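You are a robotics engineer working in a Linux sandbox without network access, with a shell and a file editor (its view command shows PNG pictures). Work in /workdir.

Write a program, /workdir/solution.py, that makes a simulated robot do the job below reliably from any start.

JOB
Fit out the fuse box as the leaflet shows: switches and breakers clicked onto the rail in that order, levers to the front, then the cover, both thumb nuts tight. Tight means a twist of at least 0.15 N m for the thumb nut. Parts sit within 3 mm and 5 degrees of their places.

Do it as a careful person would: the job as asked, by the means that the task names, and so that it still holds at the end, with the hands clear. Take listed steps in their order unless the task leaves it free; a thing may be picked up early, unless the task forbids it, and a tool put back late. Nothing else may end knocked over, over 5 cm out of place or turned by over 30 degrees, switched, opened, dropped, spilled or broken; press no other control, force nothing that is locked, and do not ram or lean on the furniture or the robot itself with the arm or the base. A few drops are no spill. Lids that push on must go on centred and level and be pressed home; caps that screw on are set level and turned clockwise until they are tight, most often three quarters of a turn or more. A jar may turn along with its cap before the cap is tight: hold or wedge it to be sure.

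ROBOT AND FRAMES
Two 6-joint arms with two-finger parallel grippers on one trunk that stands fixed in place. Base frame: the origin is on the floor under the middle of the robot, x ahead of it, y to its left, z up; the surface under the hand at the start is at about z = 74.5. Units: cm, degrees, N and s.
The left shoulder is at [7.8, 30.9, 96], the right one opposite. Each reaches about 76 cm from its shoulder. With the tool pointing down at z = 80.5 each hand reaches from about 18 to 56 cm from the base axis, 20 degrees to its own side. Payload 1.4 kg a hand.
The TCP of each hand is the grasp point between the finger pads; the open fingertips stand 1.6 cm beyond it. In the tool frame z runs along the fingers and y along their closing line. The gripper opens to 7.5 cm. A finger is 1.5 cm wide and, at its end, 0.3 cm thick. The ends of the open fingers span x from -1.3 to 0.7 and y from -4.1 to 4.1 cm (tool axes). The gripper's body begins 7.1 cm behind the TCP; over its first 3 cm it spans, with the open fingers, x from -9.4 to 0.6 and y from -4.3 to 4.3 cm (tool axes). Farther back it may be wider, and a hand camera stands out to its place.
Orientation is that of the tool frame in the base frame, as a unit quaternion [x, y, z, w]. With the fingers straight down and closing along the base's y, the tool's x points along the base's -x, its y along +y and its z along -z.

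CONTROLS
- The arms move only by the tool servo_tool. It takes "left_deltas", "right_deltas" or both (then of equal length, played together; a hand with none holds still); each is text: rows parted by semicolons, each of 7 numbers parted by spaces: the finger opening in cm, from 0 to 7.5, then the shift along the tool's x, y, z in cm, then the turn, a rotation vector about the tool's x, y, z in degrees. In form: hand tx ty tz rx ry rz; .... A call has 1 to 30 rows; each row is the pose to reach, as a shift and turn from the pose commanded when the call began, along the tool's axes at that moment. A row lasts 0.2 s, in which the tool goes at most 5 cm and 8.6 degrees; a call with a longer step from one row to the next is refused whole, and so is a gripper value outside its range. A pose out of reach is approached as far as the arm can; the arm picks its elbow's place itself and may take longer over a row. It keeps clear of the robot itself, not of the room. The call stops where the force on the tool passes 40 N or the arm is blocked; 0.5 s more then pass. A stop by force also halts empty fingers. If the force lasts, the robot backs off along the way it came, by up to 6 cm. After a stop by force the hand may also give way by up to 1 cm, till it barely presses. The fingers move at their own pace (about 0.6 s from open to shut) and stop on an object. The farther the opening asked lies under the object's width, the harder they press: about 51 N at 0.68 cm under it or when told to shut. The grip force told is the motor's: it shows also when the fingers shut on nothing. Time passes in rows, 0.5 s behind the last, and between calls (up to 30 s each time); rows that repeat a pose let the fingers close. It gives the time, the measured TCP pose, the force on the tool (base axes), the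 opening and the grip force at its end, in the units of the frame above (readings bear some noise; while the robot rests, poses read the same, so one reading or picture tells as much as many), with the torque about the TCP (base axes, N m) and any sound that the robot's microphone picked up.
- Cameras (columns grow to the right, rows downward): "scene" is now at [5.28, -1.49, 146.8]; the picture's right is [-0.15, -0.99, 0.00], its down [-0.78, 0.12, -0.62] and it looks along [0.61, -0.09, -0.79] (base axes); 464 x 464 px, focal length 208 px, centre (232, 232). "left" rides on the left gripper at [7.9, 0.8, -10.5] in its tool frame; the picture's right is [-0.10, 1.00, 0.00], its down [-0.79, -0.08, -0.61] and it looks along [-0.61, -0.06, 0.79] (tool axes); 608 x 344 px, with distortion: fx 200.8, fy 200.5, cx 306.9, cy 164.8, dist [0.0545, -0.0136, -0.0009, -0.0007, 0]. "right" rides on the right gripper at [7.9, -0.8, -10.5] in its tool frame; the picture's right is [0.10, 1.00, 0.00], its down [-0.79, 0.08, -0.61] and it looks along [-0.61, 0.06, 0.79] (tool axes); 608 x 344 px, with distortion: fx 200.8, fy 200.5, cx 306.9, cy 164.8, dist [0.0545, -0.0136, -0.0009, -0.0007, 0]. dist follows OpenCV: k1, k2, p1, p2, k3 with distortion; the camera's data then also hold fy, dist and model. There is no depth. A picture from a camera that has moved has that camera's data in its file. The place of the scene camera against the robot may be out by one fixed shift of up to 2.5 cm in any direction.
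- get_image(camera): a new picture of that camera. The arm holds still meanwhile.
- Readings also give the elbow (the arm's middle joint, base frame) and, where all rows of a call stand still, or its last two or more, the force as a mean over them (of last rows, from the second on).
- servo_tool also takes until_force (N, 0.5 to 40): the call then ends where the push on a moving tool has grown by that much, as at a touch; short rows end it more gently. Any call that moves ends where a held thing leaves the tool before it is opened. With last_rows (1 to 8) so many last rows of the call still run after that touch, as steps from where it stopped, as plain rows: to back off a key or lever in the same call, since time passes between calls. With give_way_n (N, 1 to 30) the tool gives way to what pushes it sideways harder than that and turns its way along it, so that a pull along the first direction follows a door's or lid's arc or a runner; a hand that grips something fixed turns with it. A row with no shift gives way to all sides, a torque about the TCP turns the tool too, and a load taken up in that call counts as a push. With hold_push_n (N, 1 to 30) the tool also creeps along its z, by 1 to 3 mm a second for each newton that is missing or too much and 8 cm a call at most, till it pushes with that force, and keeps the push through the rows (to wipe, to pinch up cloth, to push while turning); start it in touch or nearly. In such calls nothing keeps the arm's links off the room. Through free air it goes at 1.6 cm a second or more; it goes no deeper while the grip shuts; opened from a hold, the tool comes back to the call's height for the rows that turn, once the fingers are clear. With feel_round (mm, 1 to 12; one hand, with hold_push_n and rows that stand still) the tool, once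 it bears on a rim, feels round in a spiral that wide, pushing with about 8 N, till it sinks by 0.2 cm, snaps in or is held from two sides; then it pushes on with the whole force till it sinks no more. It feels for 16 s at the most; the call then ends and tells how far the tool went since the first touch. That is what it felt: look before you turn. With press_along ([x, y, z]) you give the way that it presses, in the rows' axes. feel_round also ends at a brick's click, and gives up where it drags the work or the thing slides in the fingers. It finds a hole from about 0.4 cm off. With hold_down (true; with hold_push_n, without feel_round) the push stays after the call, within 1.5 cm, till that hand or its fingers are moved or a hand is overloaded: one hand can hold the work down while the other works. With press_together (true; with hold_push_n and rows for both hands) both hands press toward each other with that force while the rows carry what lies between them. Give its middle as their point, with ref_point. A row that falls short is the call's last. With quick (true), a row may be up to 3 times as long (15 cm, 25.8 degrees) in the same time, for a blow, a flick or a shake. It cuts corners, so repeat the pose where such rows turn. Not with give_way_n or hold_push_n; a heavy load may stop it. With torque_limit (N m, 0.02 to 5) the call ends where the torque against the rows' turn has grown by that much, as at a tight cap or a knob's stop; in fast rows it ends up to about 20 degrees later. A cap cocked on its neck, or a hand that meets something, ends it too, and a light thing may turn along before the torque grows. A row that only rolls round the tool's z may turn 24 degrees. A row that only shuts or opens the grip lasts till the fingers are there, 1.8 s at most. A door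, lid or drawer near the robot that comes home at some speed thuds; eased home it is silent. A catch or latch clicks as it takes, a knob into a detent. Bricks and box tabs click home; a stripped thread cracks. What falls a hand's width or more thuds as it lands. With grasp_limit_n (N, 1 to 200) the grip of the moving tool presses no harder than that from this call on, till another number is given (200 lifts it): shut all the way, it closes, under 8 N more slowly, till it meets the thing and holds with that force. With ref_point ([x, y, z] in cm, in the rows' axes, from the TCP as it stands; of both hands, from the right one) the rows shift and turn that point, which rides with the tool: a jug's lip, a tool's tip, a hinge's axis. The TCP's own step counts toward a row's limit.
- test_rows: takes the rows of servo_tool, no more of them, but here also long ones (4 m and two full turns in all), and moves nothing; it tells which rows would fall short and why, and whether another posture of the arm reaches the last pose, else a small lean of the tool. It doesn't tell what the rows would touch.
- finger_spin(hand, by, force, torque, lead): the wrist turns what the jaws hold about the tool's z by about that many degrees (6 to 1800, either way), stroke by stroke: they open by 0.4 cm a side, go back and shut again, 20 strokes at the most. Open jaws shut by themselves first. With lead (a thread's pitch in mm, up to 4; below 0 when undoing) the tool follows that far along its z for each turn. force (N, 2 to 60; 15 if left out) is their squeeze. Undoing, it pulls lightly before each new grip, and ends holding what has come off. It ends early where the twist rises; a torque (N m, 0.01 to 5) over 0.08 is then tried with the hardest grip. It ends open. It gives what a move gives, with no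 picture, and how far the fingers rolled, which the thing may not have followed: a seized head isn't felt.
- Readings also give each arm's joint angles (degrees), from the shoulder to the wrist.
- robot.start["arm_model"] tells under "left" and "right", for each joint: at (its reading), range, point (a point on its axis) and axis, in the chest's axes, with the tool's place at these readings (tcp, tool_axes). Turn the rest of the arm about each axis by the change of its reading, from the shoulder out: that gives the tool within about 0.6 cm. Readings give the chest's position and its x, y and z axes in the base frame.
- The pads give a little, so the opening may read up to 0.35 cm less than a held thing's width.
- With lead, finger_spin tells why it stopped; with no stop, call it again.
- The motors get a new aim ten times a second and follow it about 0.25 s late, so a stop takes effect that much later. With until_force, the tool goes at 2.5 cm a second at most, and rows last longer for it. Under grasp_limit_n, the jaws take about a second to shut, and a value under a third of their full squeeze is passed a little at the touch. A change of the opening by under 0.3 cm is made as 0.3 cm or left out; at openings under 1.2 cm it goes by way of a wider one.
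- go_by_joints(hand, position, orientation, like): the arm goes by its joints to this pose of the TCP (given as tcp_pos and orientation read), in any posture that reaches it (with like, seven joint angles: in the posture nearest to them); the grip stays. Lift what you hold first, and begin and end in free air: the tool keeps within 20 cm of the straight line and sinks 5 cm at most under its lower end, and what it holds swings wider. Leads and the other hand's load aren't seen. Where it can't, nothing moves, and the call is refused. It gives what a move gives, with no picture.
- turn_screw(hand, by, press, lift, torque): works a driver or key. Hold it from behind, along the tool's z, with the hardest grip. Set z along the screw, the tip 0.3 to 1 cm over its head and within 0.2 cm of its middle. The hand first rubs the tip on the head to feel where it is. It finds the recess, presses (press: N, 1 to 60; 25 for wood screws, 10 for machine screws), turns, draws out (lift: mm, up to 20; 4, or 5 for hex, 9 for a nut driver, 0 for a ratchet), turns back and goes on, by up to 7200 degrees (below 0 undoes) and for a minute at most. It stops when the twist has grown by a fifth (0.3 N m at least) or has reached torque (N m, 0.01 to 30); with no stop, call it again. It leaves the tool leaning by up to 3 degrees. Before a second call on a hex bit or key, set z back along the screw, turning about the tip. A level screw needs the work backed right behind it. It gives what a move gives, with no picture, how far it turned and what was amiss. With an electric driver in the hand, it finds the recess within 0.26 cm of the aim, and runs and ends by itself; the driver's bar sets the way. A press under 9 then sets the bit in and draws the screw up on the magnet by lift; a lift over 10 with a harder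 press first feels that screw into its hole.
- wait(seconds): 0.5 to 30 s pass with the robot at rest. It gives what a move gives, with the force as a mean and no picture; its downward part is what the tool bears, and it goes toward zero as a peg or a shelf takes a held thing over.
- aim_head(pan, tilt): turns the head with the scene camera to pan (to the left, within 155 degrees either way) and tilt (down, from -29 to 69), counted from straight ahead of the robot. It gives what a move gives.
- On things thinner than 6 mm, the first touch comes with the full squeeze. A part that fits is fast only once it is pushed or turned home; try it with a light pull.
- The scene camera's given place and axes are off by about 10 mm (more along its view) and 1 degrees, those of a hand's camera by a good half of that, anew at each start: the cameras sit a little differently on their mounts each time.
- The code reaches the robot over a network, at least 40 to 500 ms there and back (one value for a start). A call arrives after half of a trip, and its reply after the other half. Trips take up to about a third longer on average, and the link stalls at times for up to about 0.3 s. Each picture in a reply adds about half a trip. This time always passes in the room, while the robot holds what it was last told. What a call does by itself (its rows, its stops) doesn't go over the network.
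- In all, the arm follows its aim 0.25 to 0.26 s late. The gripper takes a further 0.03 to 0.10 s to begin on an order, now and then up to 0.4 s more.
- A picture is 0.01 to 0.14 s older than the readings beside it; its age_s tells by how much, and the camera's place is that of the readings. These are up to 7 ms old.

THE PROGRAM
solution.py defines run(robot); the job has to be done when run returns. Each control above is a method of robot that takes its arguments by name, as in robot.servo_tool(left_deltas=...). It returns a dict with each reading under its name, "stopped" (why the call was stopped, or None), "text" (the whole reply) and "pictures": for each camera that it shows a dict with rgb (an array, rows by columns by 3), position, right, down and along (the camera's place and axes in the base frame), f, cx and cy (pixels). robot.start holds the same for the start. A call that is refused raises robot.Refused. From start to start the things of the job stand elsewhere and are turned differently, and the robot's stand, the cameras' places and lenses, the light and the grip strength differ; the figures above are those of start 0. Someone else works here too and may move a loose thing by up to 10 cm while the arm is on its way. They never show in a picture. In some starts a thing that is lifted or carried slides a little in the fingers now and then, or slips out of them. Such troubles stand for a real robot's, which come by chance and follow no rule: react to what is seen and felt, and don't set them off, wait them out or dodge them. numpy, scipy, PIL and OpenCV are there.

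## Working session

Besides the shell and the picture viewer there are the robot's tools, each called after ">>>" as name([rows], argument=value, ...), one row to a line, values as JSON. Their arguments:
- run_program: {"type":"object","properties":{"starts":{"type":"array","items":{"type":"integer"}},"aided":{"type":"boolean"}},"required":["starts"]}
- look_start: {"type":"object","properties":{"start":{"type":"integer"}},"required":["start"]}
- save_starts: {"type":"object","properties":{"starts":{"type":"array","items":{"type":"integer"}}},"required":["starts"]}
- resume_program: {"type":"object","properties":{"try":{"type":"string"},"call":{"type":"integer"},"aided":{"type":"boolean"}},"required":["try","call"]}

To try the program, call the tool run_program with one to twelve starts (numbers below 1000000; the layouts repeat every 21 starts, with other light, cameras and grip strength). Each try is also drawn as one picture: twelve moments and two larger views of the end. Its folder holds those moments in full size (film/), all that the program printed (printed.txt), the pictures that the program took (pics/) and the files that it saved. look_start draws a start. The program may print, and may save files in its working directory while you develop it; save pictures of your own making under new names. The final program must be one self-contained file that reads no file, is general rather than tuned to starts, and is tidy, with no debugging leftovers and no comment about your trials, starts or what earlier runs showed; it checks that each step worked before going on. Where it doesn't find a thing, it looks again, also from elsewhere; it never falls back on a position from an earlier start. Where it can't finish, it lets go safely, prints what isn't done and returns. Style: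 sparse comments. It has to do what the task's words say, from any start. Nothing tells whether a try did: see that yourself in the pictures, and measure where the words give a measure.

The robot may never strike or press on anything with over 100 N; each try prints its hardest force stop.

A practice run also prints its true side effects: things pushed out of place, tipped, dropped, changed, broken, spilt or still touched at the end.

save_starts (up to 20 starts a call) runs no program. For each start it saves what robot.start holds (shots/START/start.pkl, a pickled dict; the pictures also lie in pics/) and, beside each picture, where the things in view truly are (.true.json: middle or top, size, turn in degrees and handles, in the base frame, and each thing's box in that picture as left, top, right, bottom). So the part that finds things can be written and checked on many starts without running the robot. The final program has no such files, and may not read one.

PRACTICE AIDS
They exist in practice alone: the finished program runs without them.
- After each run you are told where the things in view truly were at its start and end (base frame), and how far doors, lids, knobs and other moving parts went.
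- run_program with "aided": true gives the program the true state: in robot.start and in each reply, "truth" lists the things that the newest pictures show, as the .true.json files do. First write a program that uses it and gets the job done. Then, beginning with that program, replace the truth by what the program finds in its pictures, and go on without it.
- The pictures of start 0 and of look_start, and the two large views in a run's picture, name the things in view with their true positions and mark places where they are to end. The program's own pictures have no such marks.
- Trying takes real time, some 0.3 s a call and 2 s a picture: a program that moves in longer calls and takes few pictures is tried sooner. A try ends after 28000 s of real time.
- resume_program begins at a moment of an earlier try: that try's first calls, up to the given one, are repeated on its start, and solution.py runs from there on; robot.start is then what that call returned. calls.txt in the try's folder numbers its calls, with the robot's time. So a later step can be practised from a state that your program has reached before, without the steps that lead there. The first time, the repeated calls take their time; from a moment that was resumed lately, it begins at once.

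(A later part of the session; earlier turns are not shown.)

```bash
cd /workdir; cat src/h_see.py
```

```text
# ---------------------------------------------------------------- looking

GOOD_FIT = 0.6
FLAT_SLACKS = spreads(0.08, 0.08, 0, 0, 0, 0.25), spreads(0.9, 0.9, 0, 0, 0, 3)
LOOSE_SLACKS = spreads(0.1, 0.1, 0.02, 0.1, 0.1, 0.6), spreads(0.6, 0.6, 0.3, 4, 4, 6)
HELD_SLACKS = spreads(0.15, 0.02, 0.15, 0.3, 1.5, 0.3), spreads(0.6, 0.05, 0.6, 3, 10, 3), spreads(1, 0.05, 1, 1, 25, 1)


class Bench:
    """The things on the table, as far as they have been seen."""

    def __init__(self, robot):
        self.robot, self.belief, self.doubted, self.mishaps = robot, Belief(), [], []
        self.pans = itertools.cycle((0, -20, 20))
        self.arms = self.left, self.right = [Arm(robot, side, self.belief) for side in ("left", "right")]
        self.box = Thing("fuse box", box_shape(), weight=10)
        self.rack, self.tray = Thing("breaker board", breaker_board_shape()), Thing("cover board", cover_board_shape())
        self.cover = Thing("cover", cover_shape(), cover_grips(), 1.2, "red", (-3.19, slot_y("red"), PLATE), 1.5)
        fallen = [spin(axis, 90) for axis in (X, -X, Y, -Y)] + [spin(Y, tilt) for tilt in (-137, 139, 165)]
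        self.breakers = [Thing(name + " part", breaker_shape(name), breaker_grips(WIDTHS[name]), 0.6 * WIDTHS[name],
                               name, (-1.1, 0, 6.9), turns=fallen) for name in LEAFLET_ORDER]
        self.nuts = [Thing("thumb nut", nut_shape(), nut_grips(), 0, "black", (0, 0, 1.8), 2.4,
                           [spin(Y, tilt) for tilt in (85, 108, 180)]) for _ in range(2)]
        self.things = [self.box, self.cover, self.rack, self.tray] + self.breakers + self.nuts
        trunk = Shape([((-20, 16), span(45), (80, 90), DARK), ((-20, 10), span(8), (90, 150), DARK)])
        self.fixtures = [(trunk, np.eye(4))]

    def put(self, thing, T, cov, holder=None):
        thing.T, thing.holder = T, holder
        thing.last_seen = np.minimum(thing.middle, (np.inf, np.inf, TABLE_Z + 5))
        self.belief.reset(thing, cov)

    def known(self, *but):
        return [thing for thing in self.things if thing.T is not None and thing not in but]

    def bodies(self, camera, but):
        return [(thing.shape, camera @ thing.place) for thing in self.known(but)]

    def picture(self, arm):
        for _ in range(5):
            picture = self.robot.get_image(camera=arm.side)["pictures"][arm.side]
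            if apart(camera_pose(picture) @ arm.camera.nominal, arm.read)[1] < 0.33:
                break
            arm.note(self.robot.wait(seconds=1))  # the arm still swings
        if not arm.held and arm.width > 4 and len(arm.camera.samples) < 4:
            arm.camera.calibrate(picture, arm.width)
        return arm.camera.view(picture, arm.width)

    def track(self, arm, view, thing, found=None):
        """Finds a thing near where it should be; a good fit goes into the belief."""
        camera = arm.camera.tool @ inv(arm.tool)
        expected = camera @ thing.place
        if thing.holder:
            rows = self.belief.slopes((thing, both(arm.camera.tool[:3, :3])))
            slacks, about = HELD_SLACKS, lever(thing.T[:3, 3] - PAD)
        else:
            moved = lever(thing.T[:3, 3] - arm.tool[:3, 3]) @ arm.slopes(arm.read)
            rows = both(camera[:3, :3]) @ self.belief.slopes((thing, np.eye(6)), (arm, -moved))
            slacks, about = LOOSE_SLACKS if thing.grips else FLAT_SLACKS, lever(thing.T[:3, 3] - thing.middle)
        others = self.bodies(camera, thing)
        own, best, to_beat = rows[:, thing.slot] @ about, None, GOOD_FIT
        for slack in slacks:
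            cov = rows @ self.belief.cov @ rows.T + own @ slack @ own.T + MODEL_ERROR
            prior = np.linalg.inv(cov)
            T = search(view, thing.shape, expected, np.linalg.cholesky(cov), others)[1] if found is None else found
            fit = Fit(view, thing.shape, T, others, prior, expected)
            credit = 0.1 * (found is None and slack is slacks[0] and fit.surprise < 5)
            quality = max(fit.quality, fit.contour(view) - 0.2)
            if quality + credit > to_beat and fit.surprise < 45:
                best, to_beat = (fit, slack), max(quality, GOOD_FIT)
            if to_beat > 0.78 or fit.count < 12:
                break
            to_beat += 0.2 if best and thing.holder and thing in self.nuts else 0.07
        if best:
            fit, slack = best
            self.belief.fade(thing.slot, 1, about @ slack @ about.T)
            self.belief.update(rows, fit.pull(expected), fit.information)
        return best is not None

    def look(self, arm, *things):
        """Those of the things that a new picture shows where they should be."""
        view = self.picture(arm)
        return [thing for thing in things if thing.T is not None and self.track(arm, view, thing)]

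    def landmarks(self, point):
        return [thing for thing in self.known() if not thing.grips and np.linalg.norm(thing.middle - point) < 25]

    def check(self, arm, *things):
        """Looks at things that have to be seen, with the landmarks round them."""
        around = [thing for thing in self.landmarks(arm.tool[:3, 3]) if thing not in things]
        seen = self.look(arm, *sorted(around + list(things), key=lambda thing: (not thing.holder, bool(thing.grips))))
        self.doubted = [thing for thing in things if thing not in seen]
        if self.doubted:
            raise Setback(f"the {self.doubted[0].name} is not where it should be")
```

```bash
cd /workdir; cat src/m_job.py
```

```text
# ---------------------------------------------------------------- the job

WORK_X, WORK_Y = 38.0, -2.0  # both arms reach the whole box here
NUT_TORQUE = 0.22


class Job(Handler):
    def __init__(self, robot):
        super().__init__(robot)
        self.home, self.rolled, self.fumbles = None, 0, 0
        self.seats = {part: shift(0, slot_y(part.tint), RAIL_TOP - GROOVE) for part in self.breakers}
        self.seats.update({nut: shift(0, y, RIM + PLATE) for nut, y in zip(self.nuts, (-STUD_Y, STUD_Y))})
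        self.seats[self.cover] = shift(z=RIM)

    def goal(self, thing):
        return self.box.T @ self.seats[thing]

    def over(self, thing, height, aside=0.0):
        """The tool pose that holds a part over its place."""
        return self.goal(thing) @ shift(0, -aside, height) @ inv(thing.T)

    def offset(self, thing):
        return inv(self.goal(thing)) @ thing.place

    def sits(self, thing, *within):
        offset = self.offset(thing)
        turned = tilt_of(offset) / 3 if thing in self.nuts else apart(offset, np.eye(4))[1]
        return np.all(np.abs(offset[:3, 3]) < within) and turned < 4

    def fasten(self, thing):
        """From here on the part counts as a piece of the box."""
        self.box.shape = self.box.shape.joined(thing.shape, self.seats[thing][:3, 3])
        self.box.weight += thing.weight
        thing.T = None

    def survey(self, box):
        self.home, self.fixtures = None, self.fixtures[:1]
        for arm in self.arms:
            if arm.busy:
                self.park(arm)
        rough = dict(zip((box, self.rack, self.tray), self.overview(next(self.pans))))
        for thing, T in rough.items():
            self.put(thing, T, spreads(3, 3, 0.03, 0.1, 0.1, 3))
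        self.find(box.middle, box, looks=5)
        for board in (self.rack, self.tray):
            self.put(board, shift(*box.T[:3, 3] - rough[box][:3, 3]) @ rough[board], spreads(1, 1, 0.03, 0.1, 0.1, 2))
        self.fence(box.T[:3, 3])
        self.find(carry(self.tray.T, COVER_ON_BOARD), self.cover, looks=6)
        self.home = box.T
        for part in self.breakers:
            part.last_seen = self.rack.middle + 5 * Z
        for nut in self.nuts:
            nut.last_seen = carry(self.tray.T, (-10, 0, 2))
        self.find_nuts()

    def fence(self, middle):
        """Keeps the hands off the leaflet, which leans back behind the box, and out of the room beyond the boards."""
        right, left = sorted(board.T[1, 3] - middle[1] for board in (self.rack, self.tray))
        zones = ((-55, 40), (right - 60, right - 20), (0, 25)), ((0, 40), (left + 25, left + 60), (0, 18))
        self.fixtures += [(Shape([(*zone, WHITE)]), shift(*middle)) for zone in zones]
        self.fixtures.append((Shape([((0, 25), (-28, 35), (0, 31), WHITE)]), shift(*middle + 14 * X) @ spin(Y, 23)))

    def find_nuts(self):
        with contextlib.suppress(Setback):
            self.find(np.mean([nut.last_seen for nut in self.nuts], axis=0), *self.nuts, looks=6)
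            # A nut that lies gets the nearer stud.
            seats = sorted(map(self.seats.get, self.nuts), key=lambda seat: apart(self.box.T @ seat, self.tray.T))
            self.seats.update(zip(sorted(self.nuts, key=lambda nut: -tilt_of(nut.T)), seats))

    def review(self, thing, arm=None):
        """Looks at a thing from above, and searches for it if it is not where it should be."""
        if thing.T is not None:
            looker = arm or self.free_arm(thing.middle)
            self.travel(looker, self.vantage(looker, thing.middle, 26), 7.5)
            with contextlib.suppress(Setback):
                return self.check(looker, thing)
        self.find(thing.last_seen, thing, arm=arm)

    def fetch_box(self, box):
        place = np.array([WORK_X, min(WORK_Y, carry(self.rack.T, self.rack.shape.skin)[:, 1].min() - 17), TABLE_Z])
        for slack in (1, 1.3, 2):
            if np.all(np.abs([*(box.T[:3, 3] - place)[:2], yaw_of(box.T)]) < slack * np.array([1.5, 1.8, 5])):
                break
            self.drag_box(place)
            self.review(box)
        self.find(box.middle, box, arm=self.free_arm(self.rack.middle))
        coloured_first = sorted(self.breakers, key=lambda part: part.tint == "black")
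        with contextlib.suppress(Setback):
            self.find(self.breakers[0].last_seen, *coloured_first, looks=8)

    def return_box(self, box):
        for _ in range(8):
            x, y, _ = self.home[:3, 3] + (-0.5, 0.5, 0) - box.T[:3, 3]
            if abs(y) > 2.1:
                self.push_box(90 * np.sign(y), abs(y) / np.ceil(abs(y) / 13))
            elif x > 2.1:
                self.push_box(0, x / np.ceil(x / 13))
            else:
                return
            self.review(box)
        raise Setback("the box did not get back to its place")

    def next_move(self, thing):
        """The plan for a part; where there is none, or it keeps failing, the part is shifted for another try."""
        try:
            if self.fumbles > 1 and tilt_of(thing.place) > 20:
                raise Setback(f"the {thing.name} lies awkwardly")
            yaws = range(0, 360, 15) if thing in self.nuts else [0]
            return Plan(self, thing, [self.goal(thing) @ spin(Z, yaw) for yaw in yaws])
        except Setback:
            self.fumbles = 0
            (self.lay_aside if thing.holder else self.rake)(thing)
            raise

    def bring(self, thing):
        """Gets a part into a grip from which it can be fitted."""
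        for _ in range(12):
            plan = self.next_move(thing)
            if not thing.holder:
                self.fumbles += 1
                self.pick(thing, plan.arm, plan.grip, plan.opening)
                self.fumbles = 0
                (self.check if plan.arrives else self.look)(plan.arm, thing)
            elif plan.arrives:
                self.seats[thing] = inv(self.box.T) @ plan.next_pose
                return thing.holder
            else:
                self.set_down(thing, plan.next_pose)
        raise Setback(f"no good grip on the {thing.name}")

    def snapped(self):
        return any("snap" in arm.heard for arm in self.arms)

    def fit_breaker(self, part):
        if not (self.snapped() and self.sits(part, 0.3, 0.3, 0.3)):
            arm = self.bring(part)
            self.left.heard = self.right.heard = ""
            self.check_facing(arm, part)
            self.lower_breaker(arm, part)
            self.press_breaker(arm, part)
        if part.holder:
            self.release(part.holder)
        self.fasten(part)
        self.left.heard = self.right.heard = ""

    def check_facing(self, arm, part):
        view, prior, turned = self.picture(arm), np.linalg.inv(spreads(0.1, 0.1, 0.1, 1, 1, 1)), part.T @ spin(Z, 180)
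        forward, backward = (Fit(view, part.shape, arm.camera.tool @ T, (), prior).merit for T in (part.T, turned))
        if backward > forward + 0.2:
            part.T = turned
            raise Setback(f"the {part.name} is held back to front")

    def lower_breaker(self, arm, part):
        """Brings it down a little to the right of its place, and slides it down its left neighbour."""
        self.travel(arm, self.over(part, 8, 1))
        self.check(arm, part, self.box)
        arm.move(self.over(part, 6, 1), self.over(part, 4, 0.8))
        arm.settle(self.over(part, 3.4, 0.6), part.T[:3, 3], 0.2, 2)
        self.check(arm, part, self.box)
        height = 3.1 if part is self.breakers[-1] else 1.2
        arm.settle(self.over(part, height, 0.3), part.T[:3, 3], 0.15)
        back, left, foot = self.goal(part)[:3, (0, 1, 3)].T
        arm.move(self.over(part, height), force=left, at=foot + (height + 1.5) * Z, pace=0.5)
        arm.move(self.over(part, 0), force=left - 2.5 * Z, at=foot + 3 * Z, pace=0.4, rest=1)
        self.check(arm, part, self.box)
        if not self.sits(part, 0.2, 0.25, 0.3):
            arm.push(self.over(part, 0), [2 * k * back + 2 * left - 3 * Z for k in (1, -1, 0)], foot, pace=0.4, rest=1)
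            self.check(arm, part, self.box)
        if not self.sits(part, 0.25, 0.3, 0.36):
            raise Setback(f"the {part.name} did not drop onto the rail")

    def press_breaker(self, arm, part):
        left, foot = self.goal(part)[:3, (1, 3)].T
        with contextlib.suppress(Setback):
            for force in (20, 28, 35):
                if not self.snapped():
                    arm.push(self.over(part, 0), [0.5 * left - force * Z], foot, rest=2)
            arm.push(self.over(part, 0), [-2 * Z], foot)
        if not self.snapped():
            raise Setback(f"the {part.name} did not click")

    def lower_onto_studs(self, thing, heights, seated):
        """Lines a part up from some heights, and lets it down till it is no higher than seated."""
        arm = self.bring(thing)
        self.travel(arm, self.over(thing, 4.5))
        self.check(arm, thing, self.box)
        # Lower down, a nut's glossy top can't be told from the switches behind it.
        watched = [self.box] if thing in self.nuts else [thing, self.box]
        for height in heights:
            arm.settle(self.over(thing, height), thing.T[:3, 3], 0.08)
            self.check(arm, *watched)
        if not self.sits(thing, 0.25, 0.25, 3):
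            raise Setback(f"the {thing.name} is not lined up")
        middle = self.goal(thing)[:3, 3]
        arm.move(self.over(thing, seated / 2), force=-2 * Z, at=middle, pace=0.3, rest=2)
        self.check(arm, *watched)
        for size in (1.5, 2.5):
            # A nut that is perched on the stud's tip looks seated; worked round, it either sinks or slides off.
            if thing in self.nuts or not self.sits(thing, 0.3, 0.3, seated):
                circle = [(size * np.cos(a), size * np.sin(a), -1) for a in range(8)]
                arm.push(self.over(thing, seated / 2), circle + [-2 * Z], middle, pace=0.5, rest=2)
                self.check(arm, *watched)
        if not self.sits(thing, 0.35, 0.35, seated + 0.1):
            raise Setback(f"the {thing.name} did not go onto its stud")
        self.release(arm)
        self.check(arm, thing, self.box)

    def fit_cover(self, cover):
        def seated():
            return not cover.holder and self.sits(cover, 0.3, 0.3, 0.3) and tilt_of(self.offset(cover)) < 1.8

        if not seated():
            self.lower_onto_studs(cover, (2.8, 1.9, 1.9), 0.2)
        if not seated():
            raise Setback("the cover is not down")
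        self.fasten(cover)
        self.find_nuts()

    def fit_nut(self, nut):
        if nut.holder or not self.sits(nut, 0.35, 0.35, 0.9):
            self.rolled = 0
            self.lower_onto_studs(nut, (1.8, 1.55), 0.8)
        if not self.sits(nut, 0.35, 0.35, 0.9):
            raise Setback("the nut did not stay on its stud")
        self.tighten(nut)
        self.fasten(nut)

    def tighten(self, nut):
        """Turns until the torque has been reached twice at the foot of the thread; backs off if it binds before."""
        def tool(height):
            height += KNURL + np.clip(self.offset(nut)[2, 3], 0, 0.7)
            return self.box.T @ pinch(self.seats[nut][:3, 3] + height * Z, pointing(yaw))

        arm = self.free_arm(nut.middle)
        out = nut.middle - arm.links.base
        yaw = np.arctan2(out[1], out[0]) / DEG
        self.travel(arm, tool(4), 4.5)
        self.check(arm, nut, self.box)
        stops = jams = 0
        for _ in range(10):
            arm.settle(tool(0), within=0.1)
            rolled, stopped = arm.twist(720, NUT_TORQUE, 30 if stops else 18)
            self.rolled += rolled
            arm.move(shift(z=3) @ arm.tool, tool(3), opening=4.5)
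            self.check(arm, nut, self.box)
            down = self.offset(nut)[2, 3] < (0.32 if self.rolled > 1440 else 0.08)
            stops += stopped and down
            jams = jams + 1 if stopped and not down else 0
            if stops == 2:
                return
            if jams == 3:
                arm.settle(tool(0))
                arm.twist(-360, 2 * NUT_TORQUE, 30)
                break
        raise Setback("the nut did not run down its thread")

    def recover(self, thing):
        for arm in self.arms:
            if arm.busy:
                self.mishaps.append(arm.tool)
                with contextlib.suppress(Setback):
                    self.withdraw(arm)
        if self.home is None:
            return
        if thing.holder and not self.look(thing.holder, thing):
            self.lay_aside(thing)
        if thing is self.box or self.box in self.doubted or self.box.T is None:
            self.review(self.box)
        if thing.grips and not thing.holder:
            if thing.T is not None and not self.sits(thing, 0.4, 0.4, 0.9):
                thing.T = None
            self.review(thing)

    def lay_aside(self, thing):
        """Lets go of a part just over a free spot."""
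        arm, spot = thing.holder, free_spots(self, thing)[0]
        lowest = carry(thing.place, thing.shape.skin)[:, 2].min()
        tool = shift(*(spot - thing.middle)[:2], spot[2] - lowest) @ arm.tool
        self.travel(arm, shift(z=3) @ tool)
        arm.move(arm.links.leaned(shift(z=0.3) @ tool), pace=0.5)
        self.release(arm, 1.5)

    def persist(self, step, thing, tries=14):
        self.mishaps = []
        for attempt in range(tries):
            try:
                if attempt or thing.T is None:
                    self.recover(thing)
                step(thing)
                return True
            except (Setback, self.robot.Refused) as trouble:
                print(f"{thing.name}, try {attempt + 1}: {trouble}")
        return False

    def stand_clear(self):
        for arm in self.arms:
            for step in (self.withdraw, lambda arm: arm.held and self.lay_aside(arm.held), self.park):
                if arm.busy or arm.held:
                    with contextlib.suppress(Setback, self.robot.Refused):
                        step(arm)

    def work(self):
        steps = [("find the fuse box", self.survey, self.box), ("draw the box near", self.fetch_box, self.box)]
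        steps += [(f"fit the {part.name}", self.fit_breaker, part) for part in self.breakers]
        steps += [("fit the cover", self.fit_cover, self.cover)]
        steps += [(f"tighten the {which} nut", self.fit_nut, nut) for which, nut in zip(("first", "second"), self.nuts)]
        while steps and self.persist(*steps[0][1:]):
            steps.pop(0)
        undone = [what for what, _, _ in steps]
        if undone:
            self.stand_clear()
        if self.home is not None and not self.persist(self.return_box, self.box):
            undone.append("put the box back")
        self.stand_clear()
        print("Not done: " + "; ".join(undone) if undone else "The fuse box is fitted out.")


def run(robot):
    Job(robot).work()
```

```bash
cd /workdir; cat src/j_plan.py src/i_move.py src/d_grips.py
```

```text
# ---------------------------------------------------------------- choosing grips

def way_in(tool):
    """The upward direction between the fingers, along which they come and go."""
    return unit(Z - tool[2, 1] * tool[:3, 1])


def raised(tool, height):
    return shift(*height * way_in(tool)) @ tool


def free_spots(bench, thing):
    """A few spots with room for a thing, the best first."""
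    if thing is bench.cover:
        return [carry(bench.tray.T, COVER_ON_BOARD)]
    sides = [board.T[1, 3] for board in (bench.rack, bench.tray)]
    spots = np.array(list(itertools.product(range(28, 52, 3), np.arange(min(sides), max(sides) + 9, 3), [TABLE_Z])))
    room = bench.room(spots + 0.7 * Z, 10, thing)
    needed = min(np.ptp(thing.shape.skin, axis=0).max() / 2 + 1, room.max())
    merit = np.where(room >= needed, room, -np.inf)
    merit -= 0.04 * np.linalg.norm(spots - thing.middle, axis=1) + 0.05 * (spots[:, 0] - 39) ** 2
    chosen = []
    while len(chosen) < 5 and merit.max() > -np.inf:
        chosen.append(spots[merit.argmax()])
        merit[np.linalg.norm(spots - chosen[-1], axis=1) < 12] = -np.inf
    return chosen


class Plan:
    """The cheapest chain of grips, with rests on the table between them, that brings a part to one of its goals."""
    START, REGRIP = 0, 4.0

    def __init__(self, bench, thing, goals):
        self.bench, self.thing, self.first_rest = bench, thing, 1 + len(goals)
        self.holds = [(arm, grip) for arm in bench.arms for grip in thing.grips]
        if thing.holder:
            self.holds.append((thing.holder, Grip(inv(thing.T), thing.grip.width, 0, thing.grip.final)))
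        yaws = [yaw_of(bench.tray.T)] if thing is bench.cover else range(0, 360, 20)
        # An upended part may need the shakier stances too: a breaker on end, a nut let go aslant.
        upended = tilt_of(thing.place) > 120 or thing in bench.breakers and abs(thing.place[2, 0]) > 0.7
        stances = thing.stances[:2 + upended if thing in bench.nuts else 3 + 2 * upended]
        rests = [standing(*spot, yaw) @ stance
                 for spot in free_spots(bench, thing) for stance in stances for yaw in yaws]
        self.poses = np.array([thing.place] + goals + rests)
        self.costs = self.rough_costs()
        self.costs[1:self.first_rest, [not grip.final for _, grip in self.holds]] = np.inf
        if thing.holder:
            slid, turned = apart(thing.grip.T @ shift(*PAD), inv(thing.T) @ shift(*PAD))
            self.costs[1:self.first_rest, -1] += 3 * self.REGRIP * (slid > 0.8 or turned > 25)
        self.openings = {}
        while True:
            chain = self.cheapest()
            untried = [link for link in chain if link not in self.openings]
            if not untried:
                break
            if len(self.openings) > 1500:
                raise Setback(f"no free way to grip the {thing.name}")
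            for link in untried:
                self.weigh(*link)
        self.arm, self.grip = self.holds[chain[0][1]]
        self.opening = self.openings[chain[0]]
        stop = chain[0 if thing.holder else 1][0]
        self.next_pose, self.arrives = self.poses[stop], stop < self.first_rest

    def rough_costs(self):
        """Cost of each hold at each pose, by reach, lean, the table and what has just gone wrong."""
        costs = np.empty((len(self.poses), len(self.holds)))
        for k, (arm, grip) in enumerate(self.holds):
            tools = self.poses @ grip.T
            tools[self.START] = self.poses[self.START] @ grip.taking
            points, extra = hand_points(round(grip.width + 1, 1))
            lowest = (tools[:, 2, :3] @ points.T - extra).min(1) + tools[:, 2, 3] - TABLE_Z
            margin = np.minimum(arm.links.margin(tools), arm.links.margin(shift(z=2.5) @ tools) + 0.3)
            cost = grip.cost + np.maximum(2.2 - margin, 0) ** 2 + 1.5 * (1 + tools[:, 2, 2])
            cost += np.abs(arm.links.joints(tools)[:, 4:]).sum(1) / 400
            for T in self.bench.mishaps:
                cost += 2 * np.maximum(1 - np.linalg.norm((tools - T) * (1.2, 1.2, 1.2, 0.06), axis=(1, 2)), 0)
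            costs[:, k] = np.where((lowest > 0.02) & (margin > 0.6) & (np.abs(tools[:, 2, 1]) < 0.75), cost, np.inf)
        return costs

    def cheapest(self):
        """Pairs of pose and hold, in the order in which they come."""
        onward, rests = np.full(len(self.poses), np.inf), slice(self.first_rest, None)
        onward[1:self.first_rest] = 0
        usable = len(self.holds) - bool(self.thing.holder)
        for _ in range(4):
            holding = (self.costs + onward[:, None]).min(0)
            onward[rests] = self.REGRIP + (self.costs[rests] + holding)[:, :usable].min(1)
        chain, stop, hold = [], self.START, usable
        while onward[stop] > 0:
            if chain or not self.thing.holder:
                hold = (self.costs[stop] + holding)[:usable].argmin()
                chain.append((stop, hold))
            stop = (self.costs[:, hold] + onward).argmin()
            chain.append((stop, hold))
            if len(chain) > 10 or np.isinf(onward[stop] + sum(self.costs[link] for link in chain)):
                raise Setback(f"the {self.thing.name} can't be gripped where it is")
        return chain

    def weigh(self, stop, hold):
        """Picks the opening, and adds what it costs that things are near or, as a last resort, get brushed."""
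        grip = self.holds[hold][1]
        tool = self.poses[stop] @ (grip.taking if stop == self.START else grip.T)
        tools = [raised(tool, height) for height in (0, 0.7, 1.5, 2.5, 4)]
        shut = self.bench.clearance(tools, grip.width, [self.thing])
        choices = []
        for play in (1.0, 0.7, 0.4):
            opening = min(grip.width + 2 * play, 7.5)
            choices.append((min(self.bench.clearance(tools, opening, [self.thing]), play - 0.2), opening))
        room, self.openings[stop, hold] = max(choices)
        room = min(room, shut)
        if room > 0.02:
            self.costs[stop, hold] += 6 * max(0.3 - room, 0)
        else:
            self.costs[stop, hold] += 15 - 30 * room if stop == self.START and room > -0.4 else np.inf


# ---------------------------------------------------------------- moving about

ABOVE_ALL = TABLE_Z + STUD_TOP


def ascent(links, T, height, leash):
    """Poses from T up to a height, and then inward to within leash of the middle of the arm's reach."""
    poses = [shift(z=rise) @ T for rise in np.linspace(0, max(height - T[2, 3], 0), 6)]
    inward = (links.base + 28 * X - T[:3, 3])[:2]
    if np.linalg.norm(inward) > leash:
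        poses.append(shift(*inward - leash * unit(inward)) @ poses[-1])
    return [links.leaned(step) for step in poses]


class Mover(Bench):
    def room(self, points, most, *but):
        bodies = self.fixtures + [(thing.shape, thing.place) for thing in self.known(*but)]
        return np.min([shape.distance(carry(inv(T), points), most) for shape, T in bodies], axis=0)

    def clearance(self, tools, opening, but=(), load=None, floor=TABLE_Z):
        """How far the hand and its load keep from the things, and above a floor."""
        points, extra = hand_points(round(opening, 1))
        if load:
            skin = carry(load.T, load.shape.skin[::3])
            points, extra = np.vstack([points, skin]), np.r_[extra, 0.05 * np.linalg.norm(skin, axis=1)]
        points = carry_each(np.array(tools), points).reshape(-1, 3)
        room = np.minimum(points[:, 2] - floor, self.room(points, 4, load, *but))
        return (room.reshape(-1, len(extra)) - extra).min()

    def travel(self, arm, goal, opening=None):
        """Rises as far as the things in the way demand, crosses, and comes down to the goal."""
        for other in self.arms:
            if other is not arm and other.busy:
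                self.park(other)
        arm.busy, arm.trim = True, np.zeros(3)
        start, goal = arm.tool, arm.links.leaned(goal)
        for leash, height in itertools.product((np.inf, 15), np.arange(min(start[2, 3], goal[2, 3]), TABLE_Z + 30, 2)):
            up, down = (ascent(arm.links, T, height, leash) for T in (start, goal))
            across = arm.links.sweep(up[-1], down[-1])
            if self.clearance(across, max(arm.width, opening or 0), load=arm.held, floor=ABOVE_ALL) > 1.8:
                break
        else:
            raise Setback("no free way for the arm")
        if apart(start, up[-1])[0] > 1:
            arm.move(*up[1:], pace=2)
        arm.move(*across, pace=3 if arm.held else 4, opening=opening)
        if apart(down[-1], goal)[0] > 0.01:
            arm.move(*down[::-1], pace=2)

    def park(self, arm):
        arm.busy = False
        self.travel(arm, shift(*arm.links.base * (1, 1.45, 1) + (19, 0, 1)) @ pointing(), None if arm.held else 7.5)
        arm.busy = False

    def vantage(self, arm, point, distance=24.0, turn=0.0, lean=0.0):
        """A free tool pose from which the hand's camera sees a point clear of the fingers."""
        out = point - arm.links.base
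        bearing = np.arctan2(out[1], out[0]) / DEG
        # Close to the robot its base would be in the way, so the camera looks from the side.
        turn = np.copysign(np.interp(point[0], (22, 32), (85 + abs(turn) / 4, abs(turn))), turn)
        for farther in range(0, 16, 2):
            point = np.r_[max(point[0], 18 + 1.2 * farther), point[1:]]
            aim = inv(arm.camera.tool)[:3, 3] + (distance + farther) * np.array([-0.33, 0, 0.94])
            tools = np.array([standing(*point, bearing) @ spin(Y, -more) @ pointing(turn - bearing / 2) @ shift(*-aim)
                              for more in sorted(range(-24, 60, 3), key=lambda more: abs(more - lean))])
            tool = tools[np.argmax(np.minimum(arm.links.margin(tools), 1.5))]
            if self.clearance([tool], 7.5, floor=ABOVE_ALL) > 2:
                break
        return tool

    def free_arm(self, point):
        return min((arm for arm in self.arms if not arm.held), key=lambda arm: np.linalg.norm(point - arm.links.base))


# ---------------------------------------------------------------- the hand, and the ways to grip the parts

PAD = np.array([0, 0, 0.75])
FINGERTIP = np.array([[0.82, 0, 1.62], [-0.66, 0, 1.63], [-1.4, 0, 0.85]])


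@functools.lru_cache(None)
def hand_points(opening):
    """Points all over the hand, and the extra room that each should have."""
    points = []
    for back in (-1.6, -1.3, -0.9, -0.5, 0, 0.5, 1, 1.7, 2.4, 3.4, 4.5, 5.8):
        heel = np.interp(back, (-1.6, 2.4, 4.5), (-0.66, -4.44, -9))
        thickness = np.interp(back, (-1.6, 0.66, 4, 5.2), (0.3, 0.73, 2.1, 2.5))
        points += [(x, side * (opening / 2 + y), -back)
                   for x in np.linspace(heel, 0.75, 6 + int(back)) for y in (0, thickness) for side in (1, -1)]
    points += itertools.product(np.linspace(-9.4, 0.7, 5), (-4.5, -1.5, 1.5, 4.5), (-7,))
    points += itertools.product((-9.4, 0.7), (-4.5, 0, 4.5), (-10, -14, -19, -25))
    points += [(x, y, z) for x, z in ((9.6, -9.2), (11, -11), (6.2, -11.8), (7.6, -13.6)) for y in (-2.6, 0, 2.6)]
    points = np.array(points)
    return points, 0.05 * np.linalg.norm(points * (1, 0, 1) - PAD, axis=1)


class Grip:
    """T is the tool's pose in the part's frame; a part can be fitted only from a final grip."""

    def __init__(self, T, width, cost, final=False, skew=0.0):
        self.T, self.width, self.cost, self.final = T, width, cost, final
        self.taking = T @ spin(X, skew, PAD)


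def pinch(point, turn):
    return shift(*point) @ turn @ shift(*-PAD)


def free_of(shape, grips):
    return [g for g in grips if shape.distance(carry(g.T, hand_points(g.width + 0.3)[0]), 1).min() > 0.05]


@functools.lru_cache(None)
def breaker_grips(width):
    grips, leans = [], (-65, -55, -45, -30, -15, 0, 12, 20, 28, 36, 45, 55, 65)
    for yaw, lean, y in itertools.product((-90, 90), leans, (-0.4, 0, 0.4)):
        T = pinch((0, y, 0), pointing(yaw, lean))
        T = shift(z=SHOULDER + 0.17 - carry(T, FINGERTIP)[:, 2].min()) @ T
        grips.append(Grip(T, 2 * HALF_NOSE, abs(lean - 12) / 30 + abs(y) / 2, -16 < lean < 46))
    for yaw, lean in itertools.product((0, 180), range(-180, 180, 15)):
        for x, z in ((0, 4.6), (0, 2.8), (2.6, 3.2), (-2.6, 3.2)):
            grips.append(Grip(pinch((x, 0, z), pointing(yaw, lean)), width - 0.12, 0.3 + abs(x) / 3 + (z < 4) / 3))
        for x, low, high in ((0.7, GROOVE, NOSE), (3.2, 0, SHOULDER), (-3.2, 0, SHOULDER)):
            for y in {width / 2 - 1.25, 1.25 - width / 2}:
                grips.append(Grip(pinch((x, y, (low + high) / 2), spin(X, 90) @ pointing(yaw, lean)), high - low, 1.5))
    return free_of(breaker_shape(next(name for name in WIDTHS if WIDTHS[name] == width)), grips)


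def cover_grips():
    return [Grip(pinch((BAR_X, 0, PLATE + 1.05 + (abs(lean) + abs(skew)) / 90), pointing(yaw, lean)), 1.2,
                 abs(lean) / 30 + abs(skew) / 6, True, skew)
            for yaw, lean, skew in itertools.product((-90, 90), range(-20, 31, 10), range(-20, 21, 5))]


def nut_grips():
    """By the knurl, by the shank or end to end. A nut that lay goes onto its stud with the hand nearly level."""
    grips, shallow = [], shift(z=-0.4)
    for yaw in range(0, 360, 15):
        for lean in (*range(-180, 180, 10), -65):
            final = -11 < lean < 31 or -76 < lean < -59
            grips.append(Grip(pinch((0, 0, KNURL), pointing(yaw, lean)), 2 * NUT_RADIUS, abs(lean) / 90, final))
        for k in (1, -1):
            grips += [Grip(pinch((0, 0, KNURL), pointing(yaw, 80 * k)) @ shallow, 2 * NUT_RADIUS, 2),
                      Grip(pinch((0, 0, NUT_TOP / 2), spin(Z, yaw) @ spin(X, 90 * k)) @ shift(z=-0.55), NUT_TOP, 3)]
            grips += [Grip(pinch((0, 0, z), pointing(yaw, lean * k)) @ shallow, 2 * SHANK_RADIUS, 3)
                      for z, lean in ((0.45, 90), (0.15, 140))]
    return grips
```

```bash
cd /workdir; cat src/d_view.py src/c_models.py
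```

```text
# ---------------------------------------------------------------- pictures

class View:
    """A picture as an ideal pinhole camera would have taken it."""

    def __init__(self, picture):
        image = np.asarray(picture["rgb"], np.float32)
        h, w = image.shape[:2]
        self.f, self.centre = picture["f"], np.array([picture["cx"], picture["cy"]]) - 0.5
        self.free = np.ones((h, w), np.uint8)
        if picture.get("dist") is not None:
            ideal = np.array([[self.f, 0, self.centre[0]], [0, self.f, self.centre[1]], [0, 0, 1]])
            lens, distortion = ideal.copy(), np.asarray(picture["dist"], float)
            lens[1, 1] = picture.get("fy", self.f)
            maps = cv2.initUndistortRectifyMap(lens, distortion, None, ideal, (w, h), cv2.CV_32FC1)
            image = cv2.remap(image, *maps, cv2.INTER_CUBIC, borderMode=cv2.BORDER_REPLICATE)
            self.free = cv2.remap(self.free, *maps, cv2.INTER_NEAREST)
        self.free = cv2.erode(self.free, np.ones((5, 5), np.uint8), borderValue=0)
        self.image, self.blurs = self._balanced(np.clip(image, 0, 255)), {}

    @staticmethod
    def _balanced(image):
        pixels = cv2.blur(image, (5, 5))[::4, ::4].reshape(-1, 3)
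        pixels = pixels[pixels.mean(1) >= np.median(pixels.mean(1))] + 1
        tints = pixels / pixels.mean(1, keepdims=True)
        cast = np.median(tints, axis=0)
        for _ in range(3):
            off = np.linalg.norm(tints - cast, axis=1)
            cast = tints[off <= np.median(off)].mean(0)
        return (image * (140 / np.median(pixels) / cast)).astype(np.float32)

    def blurred(self, sigma):
        return cv2.GaussianBlur(self.image, (0, 0), sigma) @ OPPONENT

    def likeness(self):
        """How much each pixel has of its plainest tint, and how much whiter it is than most of what is round it."""
        colours = self.blurred(1.0)
        light, hue, maps = colours[..., 0], colours[..., 1:], {}
        for name, colour in TINTS.items():
            a, b = unit((colour @ OPPONENT)[1:])
            maps[name] = (hue @ (a, b) - 2.5 * np.abs(hue @ (-b, a))) / (light + 30)
        maps["black"] = 1 - (light + 1.5 * np.linalg.norm(hue, axis=2)) / 130
        most = np.max(list(maps.values()), axis=0).clip(0)
        maps = {name: np.float32(like * (like >= most)) for name, like in maps.items()}
        white = np.where(self.free, light - 1.5 * np.linalg.norm(hue, axis=2), 140) / 130
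        around = percentile_filter(cv2.blur(white, (8, 8))[4::8, 4::8], 70, 15)
        return {**maps, "white": np.maximum(white - cv2.resize(around, white.shape[::-1]) - 0.1, 0) * self.free}

    def gradients(self, blur):
        """Changes of colour across and down the picture, without the soft ones of shadows."""
        if blur not in self.blurs:
            image = (self.blurred(0.8 * blur) - 0.8 * self.blurred(2.5 * blur)) * (2.5 * blur + 1)
            self.blurs[blur] = np.float32(np.gradient(image, axis=(1, 0)))
        return self.blurs[blur]

    def pixels(self, points):
        return self.f * points[..., :2] / np.maximum(points[..., 2:], 0.5) + self.centre

    def rays(self, pixels):
        pixels = np.asarray(pixels, float)
        return np.concatenate([(pixels - self.centre) / self.f, np.ones(pixels.shape[:-1] + (1,))], -1)

    def shows(self, pixels):
        h, w = self.free.shape
        u, v = np.clip(np.rint(pixels), 0, (w - 1, h - 1)).astype(int).T
        return self.free[v, u].T > 0

    def hide(self, points, margin):
        hull = cv2.convexHull(np.rint(np.clip(self.pixels(points), -3000, 3000)).astype(np.int32))
        cv2.fillConvexPoly(self.free, hull, 0)
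        cv2.polylines(self.free, [hull], True, 0, 2 * margin)

    def sample(self, pixels, image=None):
        grid = pixels.reshape(len(pixels), -1, 2).astype(np.float32)
        found = cv2.remap(self.image if image is None else image, grid, None, cv2.INTER_LINEAR,
                          borderMode=cv2.BORDER_REPLICATE)
        return found.reshape(pixels.shape[:-1] + (-1,))

    def across(self, points, directions):
        """Pixels of edge points and the edges' normals in the picture."""
        at = self.pixels(points)
        along = unit(self.pixels(points + 0.01 * directions) - at)
        return at, along[:, ::-1] * (-1, 1)

    def find_edges(self, at, normal, step, reach):
        """Offset and strength of the best edge on each normal; step is the expected change of colour, or 0."""
        offsets = np.arange(-np.ceil(reach) - 1.5, np.ceil(reach) + 1.6, 0.5)
        along = normal[:, ::-1] * (1, -1)
        grid = (at[:, None, None] + offsets[:, None, None] * normal[:, None, None]
                + np.array([[-1.3], [0], [1.3]]) * along[:, None, None])
        profile = self.sample(grid).mean(2) @ OPPONENT
        change = (profile[:, 4:] - profile[:, :-4] + profile[:, 3:-1] - profile[:, 1:-3]) / 1.5
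        known = np.abs(step).any(1)
        strength = np.where(known[:, None], np.einsum("nsc,nc->ns", change, step), np.linalg.norm(change, axis=2))
        left, mid, right = strength[:, :-2], strength[:, 1:-1], strength[:, 2:]
        offsets = offsets[3:-3]
        merit = np.where((mid >= left) & (mid > right) & (mid > 0), np.sqrt(np.abs(mid)), 0)
        merit = merit * np.exp(-0.5 * (offsets / reach) ** 2)
        each, best = np.arange(len(at)), merit.argmax(1)
        left, mid, right = left[each, best], mid[each, best], right[each, best]
        fine = np.clip(0.25 * (right - left) / np.maximum(2 * mid - left - right, 1e-6), -0.25, 0.25)
        return offsets[best] + fine, np.where(merit[each, best] > 0, mid, 0)

    def slopes(self, points, normal, origin):
        """How edge points move along their normals per shift and turn about origin (camera axes)."""
        g = np.c_[normal, -(normal * points[:, :2]).sum(1) / points[:, 2]] * self.f / points[:, 2:]
        return np.c_[g, np.cross(points - origin, g)]


OPPONENT = np.array([[1 / 3, 1 / 3, 1 / 3], [0.7, -0.7, 0], [0.45, 0.45, -0.9]], np.float32).T


class Outline:
    """The edges that a shape at pose T (camera frame) shows among other bodies."""

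    def __init__(self, view, shape, T, others=()):
        marks = shape.marks_from(inv(T)[:3, 3])
        points = carry(T, shape.points(marks))
        keep = (points[:, 2] > 3) & view.shows(view.pixels(points))
        keep &= np.linalg.norm(np.cross(unit(points), marks[:, 4:] @ T[:3, :3].T), axis=1) > 0.25
        marks, points = marks[keep], points[keep]
        bodies, favour = [(shape, T)] + list(others), 2 * (1 - shape.coarseness)
        keep = cast_all(bodies, points / points[:, 2:], favour)[0] > points[:, 2] - 0.06
        marks, points = marks[keep], points[keep]
        at, normal = view.across(points, marks[:, 4:] @ T[:3, :3].T)
        (d0, c0, n0), (d1, c1, n1) = (cast_all(bodies, view.rays(at + k * normal), favour) for k in (-0.9, 0.9))
        step = (c1 - c0) @ OPPONENT
        sure = (np.abs(step[:, 0]) > 62) | (np.linalg.norm(step[:, 1:], axis=1) > 25)
        step[:, 0] *= np.where(np.abs(step[:, 0]) > 66, 1, 0.4)
        keep = (np.abs(step[:, 0]) > 5) | sure | (np.abs((n0 * n1).sum(1)) < 0.7) | (np.abs(d0 - d1) > 0.9)
        keep &= np.minimum(d0, d1) > points[:, 2] - 1.2
        self.marks, self.sure = marks[keep], sure[keep]
        self.worth = np.where(sure, 1, np.where(np.maximum(c0, c1).max(1) > 60, 0.5, 0.1))[keep]
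        self.points, self.directions = shape.points(self.marks), self.marks[:, 4:]
        self.step = (unit(step) * sure[:, None])[keep]

    def match(self, view, T, reach):
        """Slopes, offsets and weights of the edges found near this outline at pose T."""
        points = carry(T, self.points)
        if not len(points):
            return np.zeros((0, 6)), np.zeros(0), np.zeros(0)
        at, normal = view.across(points, self.directions @ T[:3, :3].T)
        offset, strength = view.find_edges(at, normal, self.step, reach)
        weight = np.clip((strength - 3.5) / 14, 0, 1) * self.worth * view.shows(at)
        return view.slopes(points, normal, T[:3, 3]), offset, weight

    def scores(self, view, turns, places, blur):
        """How well each of many poses agrees with the blurred picture."""
        some = np.flatnonzero(self.sure if blur > 1.5 and self.sure.sum() > 20 else self.worth >= self.worth.max() / 2)
        some = some[np.linspace(0, len(some) - 1, min(len(some), 100 if blur > 2 else 300)).astype(int)]
        points = self.points[some] @ turns.transpose(0, 2, 1) + places[:, None]
        at = view.pixels(points)
        along = unit(view.pixels(points + 0.01 * self.directions[some] @ turns.transpose(0, 2, 1)) - at)
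        across, down = (view.sample(at, image) for image in view.gradients(blur))
        change = along[..., :1] * down - along[..., 1:] * across
        stray = along[..., :1] * across + along[..., 1:] * down
        square = (change ** 2) @ np.ones(3)
        size = np.sqrt(square + stray ** 2 @ np.full(3, 2.0)) + 1e-6
        agree = np.einsum("pnc,nc->pn", change, self.step[some])
        agree = np.where(self.sure[some], agree * np.abs(agree), 0.35 * square)
        return (agree / size / (size + 12) * view.shows(at)).mean(1)


def robust(offset, scale):
    return np.clip(1 - (offset / scale) ** 2, 0, 1) ** 2


def search(view, shape, T, spread, others=(), blurs=(5, 3.5, 2.5, 1.8, 1.2, 0.9), count=500):
    """Score and pose of the best match near T; spread maps unit noise to steps in camera axes."""
    outline = Outline(view, shape, T, others)
    if len(outline.points) < 10:
        return -1, T
    random = np.random.default_rng(0)
    kept, width = np.zeros((1, spread.shape[1])), 1.0
    for k, blur in enumerate(np.maximum(np.multiply(blurs, shape.coarseness), 0.9)):
        n = count * (4 if k == 0 else 1)
        tries = kept[random.integers(len(kept), size=n)] + width * random.normal(size=(n, kept.shape[1]))
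        tries = np.vstack([kept, tries])
        steps = tries @ spread.T
        score = outline.scores(view, Rotation.from_rotvec(steps[:, 3:]).as_matrix() @ T[:3, :3],
                               T[:3, 3] + steps[:, :3], blur)
        score -= 0.001 * (tries ** 2).sum(1)
        kept, width = tries[np.argsort(-score)[:4 + count // 30]], width * (0.4 if k == 0 else 0.62)
    return score.max(), nudged(T, spread @ kept[0])


class Fit:
    """A shape's pose in the camera, refined on the picture's edges; prior is an information matrix."""

    def __init__(self, view, shape, T, others=(), prior=None, expected=None, reaches=(4, 3, 2, 1.5)):
        prior = np.diag([0.3] * 3 + [30] * 3) if prior is None else prior
        expected = T if expected is None else expected
        for k, reach in enumerate(reaches):
            if k in (0, len(reaches) - 2):
                outline = Outline(view, shape, T, others)
            slopes, offset, weight = outline.match(view, T, reach := max(1.5, reach * shape.coarseness))
            step, pull = np.zeros(6), prior @ gap(T, expected)
            for scale in (2, 1.4, 1, 0.8):
                w = weight * robust(offset - slopes @ step, scale * reach)
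                self.information = (slopes.T * w) @ slopes
                step = np.linalg.solve(self.information + prior, (slopes.T * w) @ offset + pull)
            T = nudged(T, step)
        self.T, self.outline, self.surprise = T, outline, gap(expected, T) @ prior @ gap(expected, T)
        self.rest = (slopes.T * w) @ (offset - slopes @ step)
        self.hits = (np.abs(offset - slopes @ step) < 0.9) & (weight > 0.1)
        self.count = outline.worth.sum()
        self.quality = outline.worth @ self.hits / max(self.count, min(30, 150 * shape.spacing))
        sharpness = outline.scores(view, T[None, :3, :3], T[None, :3, 3], 0.9)[0] if self.count else 0
        self.merit = self.quality ** 2 * (max(sharpness, 0) * self.count) ** 0.3

    def contour(self, view):
        """The share of the outline that lies on an edge of any colour; glare hardly lowers it."""
        if not self.count:
            return 0
        at, normal = view.across(carry(self.T, self.outline.points), self.outline.directions @ self.T[:3, :3].T)
        offset, strength = view.find_edges(at, normal, np.zeros((len(at), 3)), 1.5)
        return self.outline.worth @ (self.hits | (np.abs(offset) < 0.9) & (strength > 10)) / max(self.count, 30)

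    def pull(self, expected):
        """The edges' pull on a pose, to go with the information matrix."""
        return self.information @ gap(expected, self.T) + self.rest


# ---------------------------------------------------------------- the parts
# Origins lie under the middle; x points to the back (away from the levers), y to the left.

TABLE, WHITE, WOOD, DARK = (125, 125, 125), (160, 158, 153), (165, 135, 95), (50, 50, 52)
GREY, STEEL, BRASS, BLACK = (85, 85, 88), (150, 150, 152), (150, 112, 40), (35, 35, 35)
TINTS = {"red": (185, 50, 45), "orange": (215, 120, 40), "purple": (130, 70, 165), "yellow": (210, 175, 40),
         "blue": (45, 90, 175), "black": (50, 50, 50), "green": (50, 150, 75)}
WIDTHS = {name: 3.6 if name in ("red", "orange") else 1.8 for name in TINTS}
LEAFLET_ORDER = ("red", "orange", "purple", "yellow", "blue", "black", "green")

SHOULDER, NOSE, HALF_NOSE, GROOVE = 4.82, 6.43, 2.25, 0.45
RAIL_TOP, RIM, STUD_TOP, STUD_Y = 2.52, 7.07, 8.5, 11.8
PLATE, BAR_X, BAR_TOP = 0.3, 4.47, 1.9
COVER_ON_BOARD = (2, 0, 2.1)
KNURL, NUT_TOP, NUT_RADIUS, SHANK_RADIUS, THREAD_MM = 2.2, 2.88, 1.18, 0.78, 0.8


def span(half, middle=0.0):
    return middle - half, middle + half


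def disc(x, y, radius, heights, colour):
    return span(radius, x), span(radius, y), heights, colour, True


def slot_y(name):
    before = sum(WIDTHS[other] for other in LEAFLET_ORDER[:LEAFLET_ORDER.index(name)])
    return sum(WIDTHS.values()) / 2 - before - WIDTHS[name] / 2


def box_shape():
    solids = [(span(9), span(15), (0, 1.5), WOOD), (span(7.2), span(13.2), (1.5, 1.8), WHITE),
              (span(1.75), span(9.5), (RAIL_TOP - 0.04, RAIL_TOP), STEEL)]
    solids += [(span(0.25), span(0.6, 2.5 * k), span(0.01, RAIL_TOP), DARK) for k in range(-3, 4)]
    for k, tint in ((1, (30, 90, 45)), (-1, (27, 54, 105))):
        solids += [(span(0.15, 7.35 * k), span(13.5), (1.5, RIM), WHITE),
                   (span(7.2), span(0.15, 13.35 * k), (1.5, RIM), WHITE),
                   (span(2.07), (8.18 * k, 8.95 * k), (RAIL_TOP, 4.5), GREY),
                   disc(0, STUD_Y * k, 0.7, (1.8, RIM), WHITE), disc(0, STUD_Y * k, 0.2, (RIM, STUD_TOP), STEEL),
                   ((5.74, 6.98), (k, 9 * k), (1.8, 2.7), tint),
                   ((6.1, 6.98), (1.35 * k, 8.55 * k), (2.7, 3.12), BRASS)]
    return Shape(solids)


def cover_shape():
    plate, face = (0, PLATE), span(0.01, PLATE)
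    solids = [(span(0.6, BAR_X), span(5.95), (PLATE, BAR_TOP), GREY), (span(0.6, -6), span(4.5), face, (200, 180, 70))]
    solids += [((-3.48, -2.9), span(WIDTHS[name] / 2 - 0.11, slot_y(name)), face, TINTS[name]) for name in TINTS]
    for k in (1, -1):
        solids += [((2.34 * k, 7.5 * k), span(13.5), plate, WHITE), (span(2.34), (8.23 * k, 13.5 * k), plate, WHITE),
                   disc(0, STUD_Y * k, 0.3, face, DARK)]
    return Shape(solids)


def breaker_shape(name):
    half = WIDTHS[name] / 2 - 0.06
    solids = [(span(4.1), span(half), (GROOVE, SHOULDER), WHITE),
              (span(HALF_NOSE), span(half), (SHOULDER, NOSE), WHITE),
              ((-1.5, -0.7), span(half - 0.16), (NOSE, 7.2), TINTS[name]),
              ((0.96, 2.12), span(half - 0.04), span(0.01, NOSE), TINTS[name])]
    for k in (1, -1):
        solids.append(((1.8 * k, 4.1 * k), span(half), (0, GROOVE), WHITE))
        solids += [disc(3.2 * k, y, 0.3, span(0.01, SHOULDER), DARK) for y in ((-0.9, 0.9) if half > 1 else (0,))]
    return Shape(solids)


def nut_shape():
    return Shape([disc(0, 0, NUT_RADIUS, (1.6, 2.68), BLACK), disc(0, 0, 1, (1.38, NUT_TOP), BLACK),
                  disc(0, 0, SHANK_RADIUS, (0, 1.38), BLACK)], spacing=0.12)


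def breaker_board_shape():
    return Shape([(span(11), span(11), (0, 0.7), WOOD)]
                 + [(span(1.72, x), span(10.5), (0.7, 1.6), WOOD) for x in (-5.8, 5.8)])


def cover_board_shape():
    return Shape([(span(10), span(14.5), (0, 0.9), WOOD)])
```

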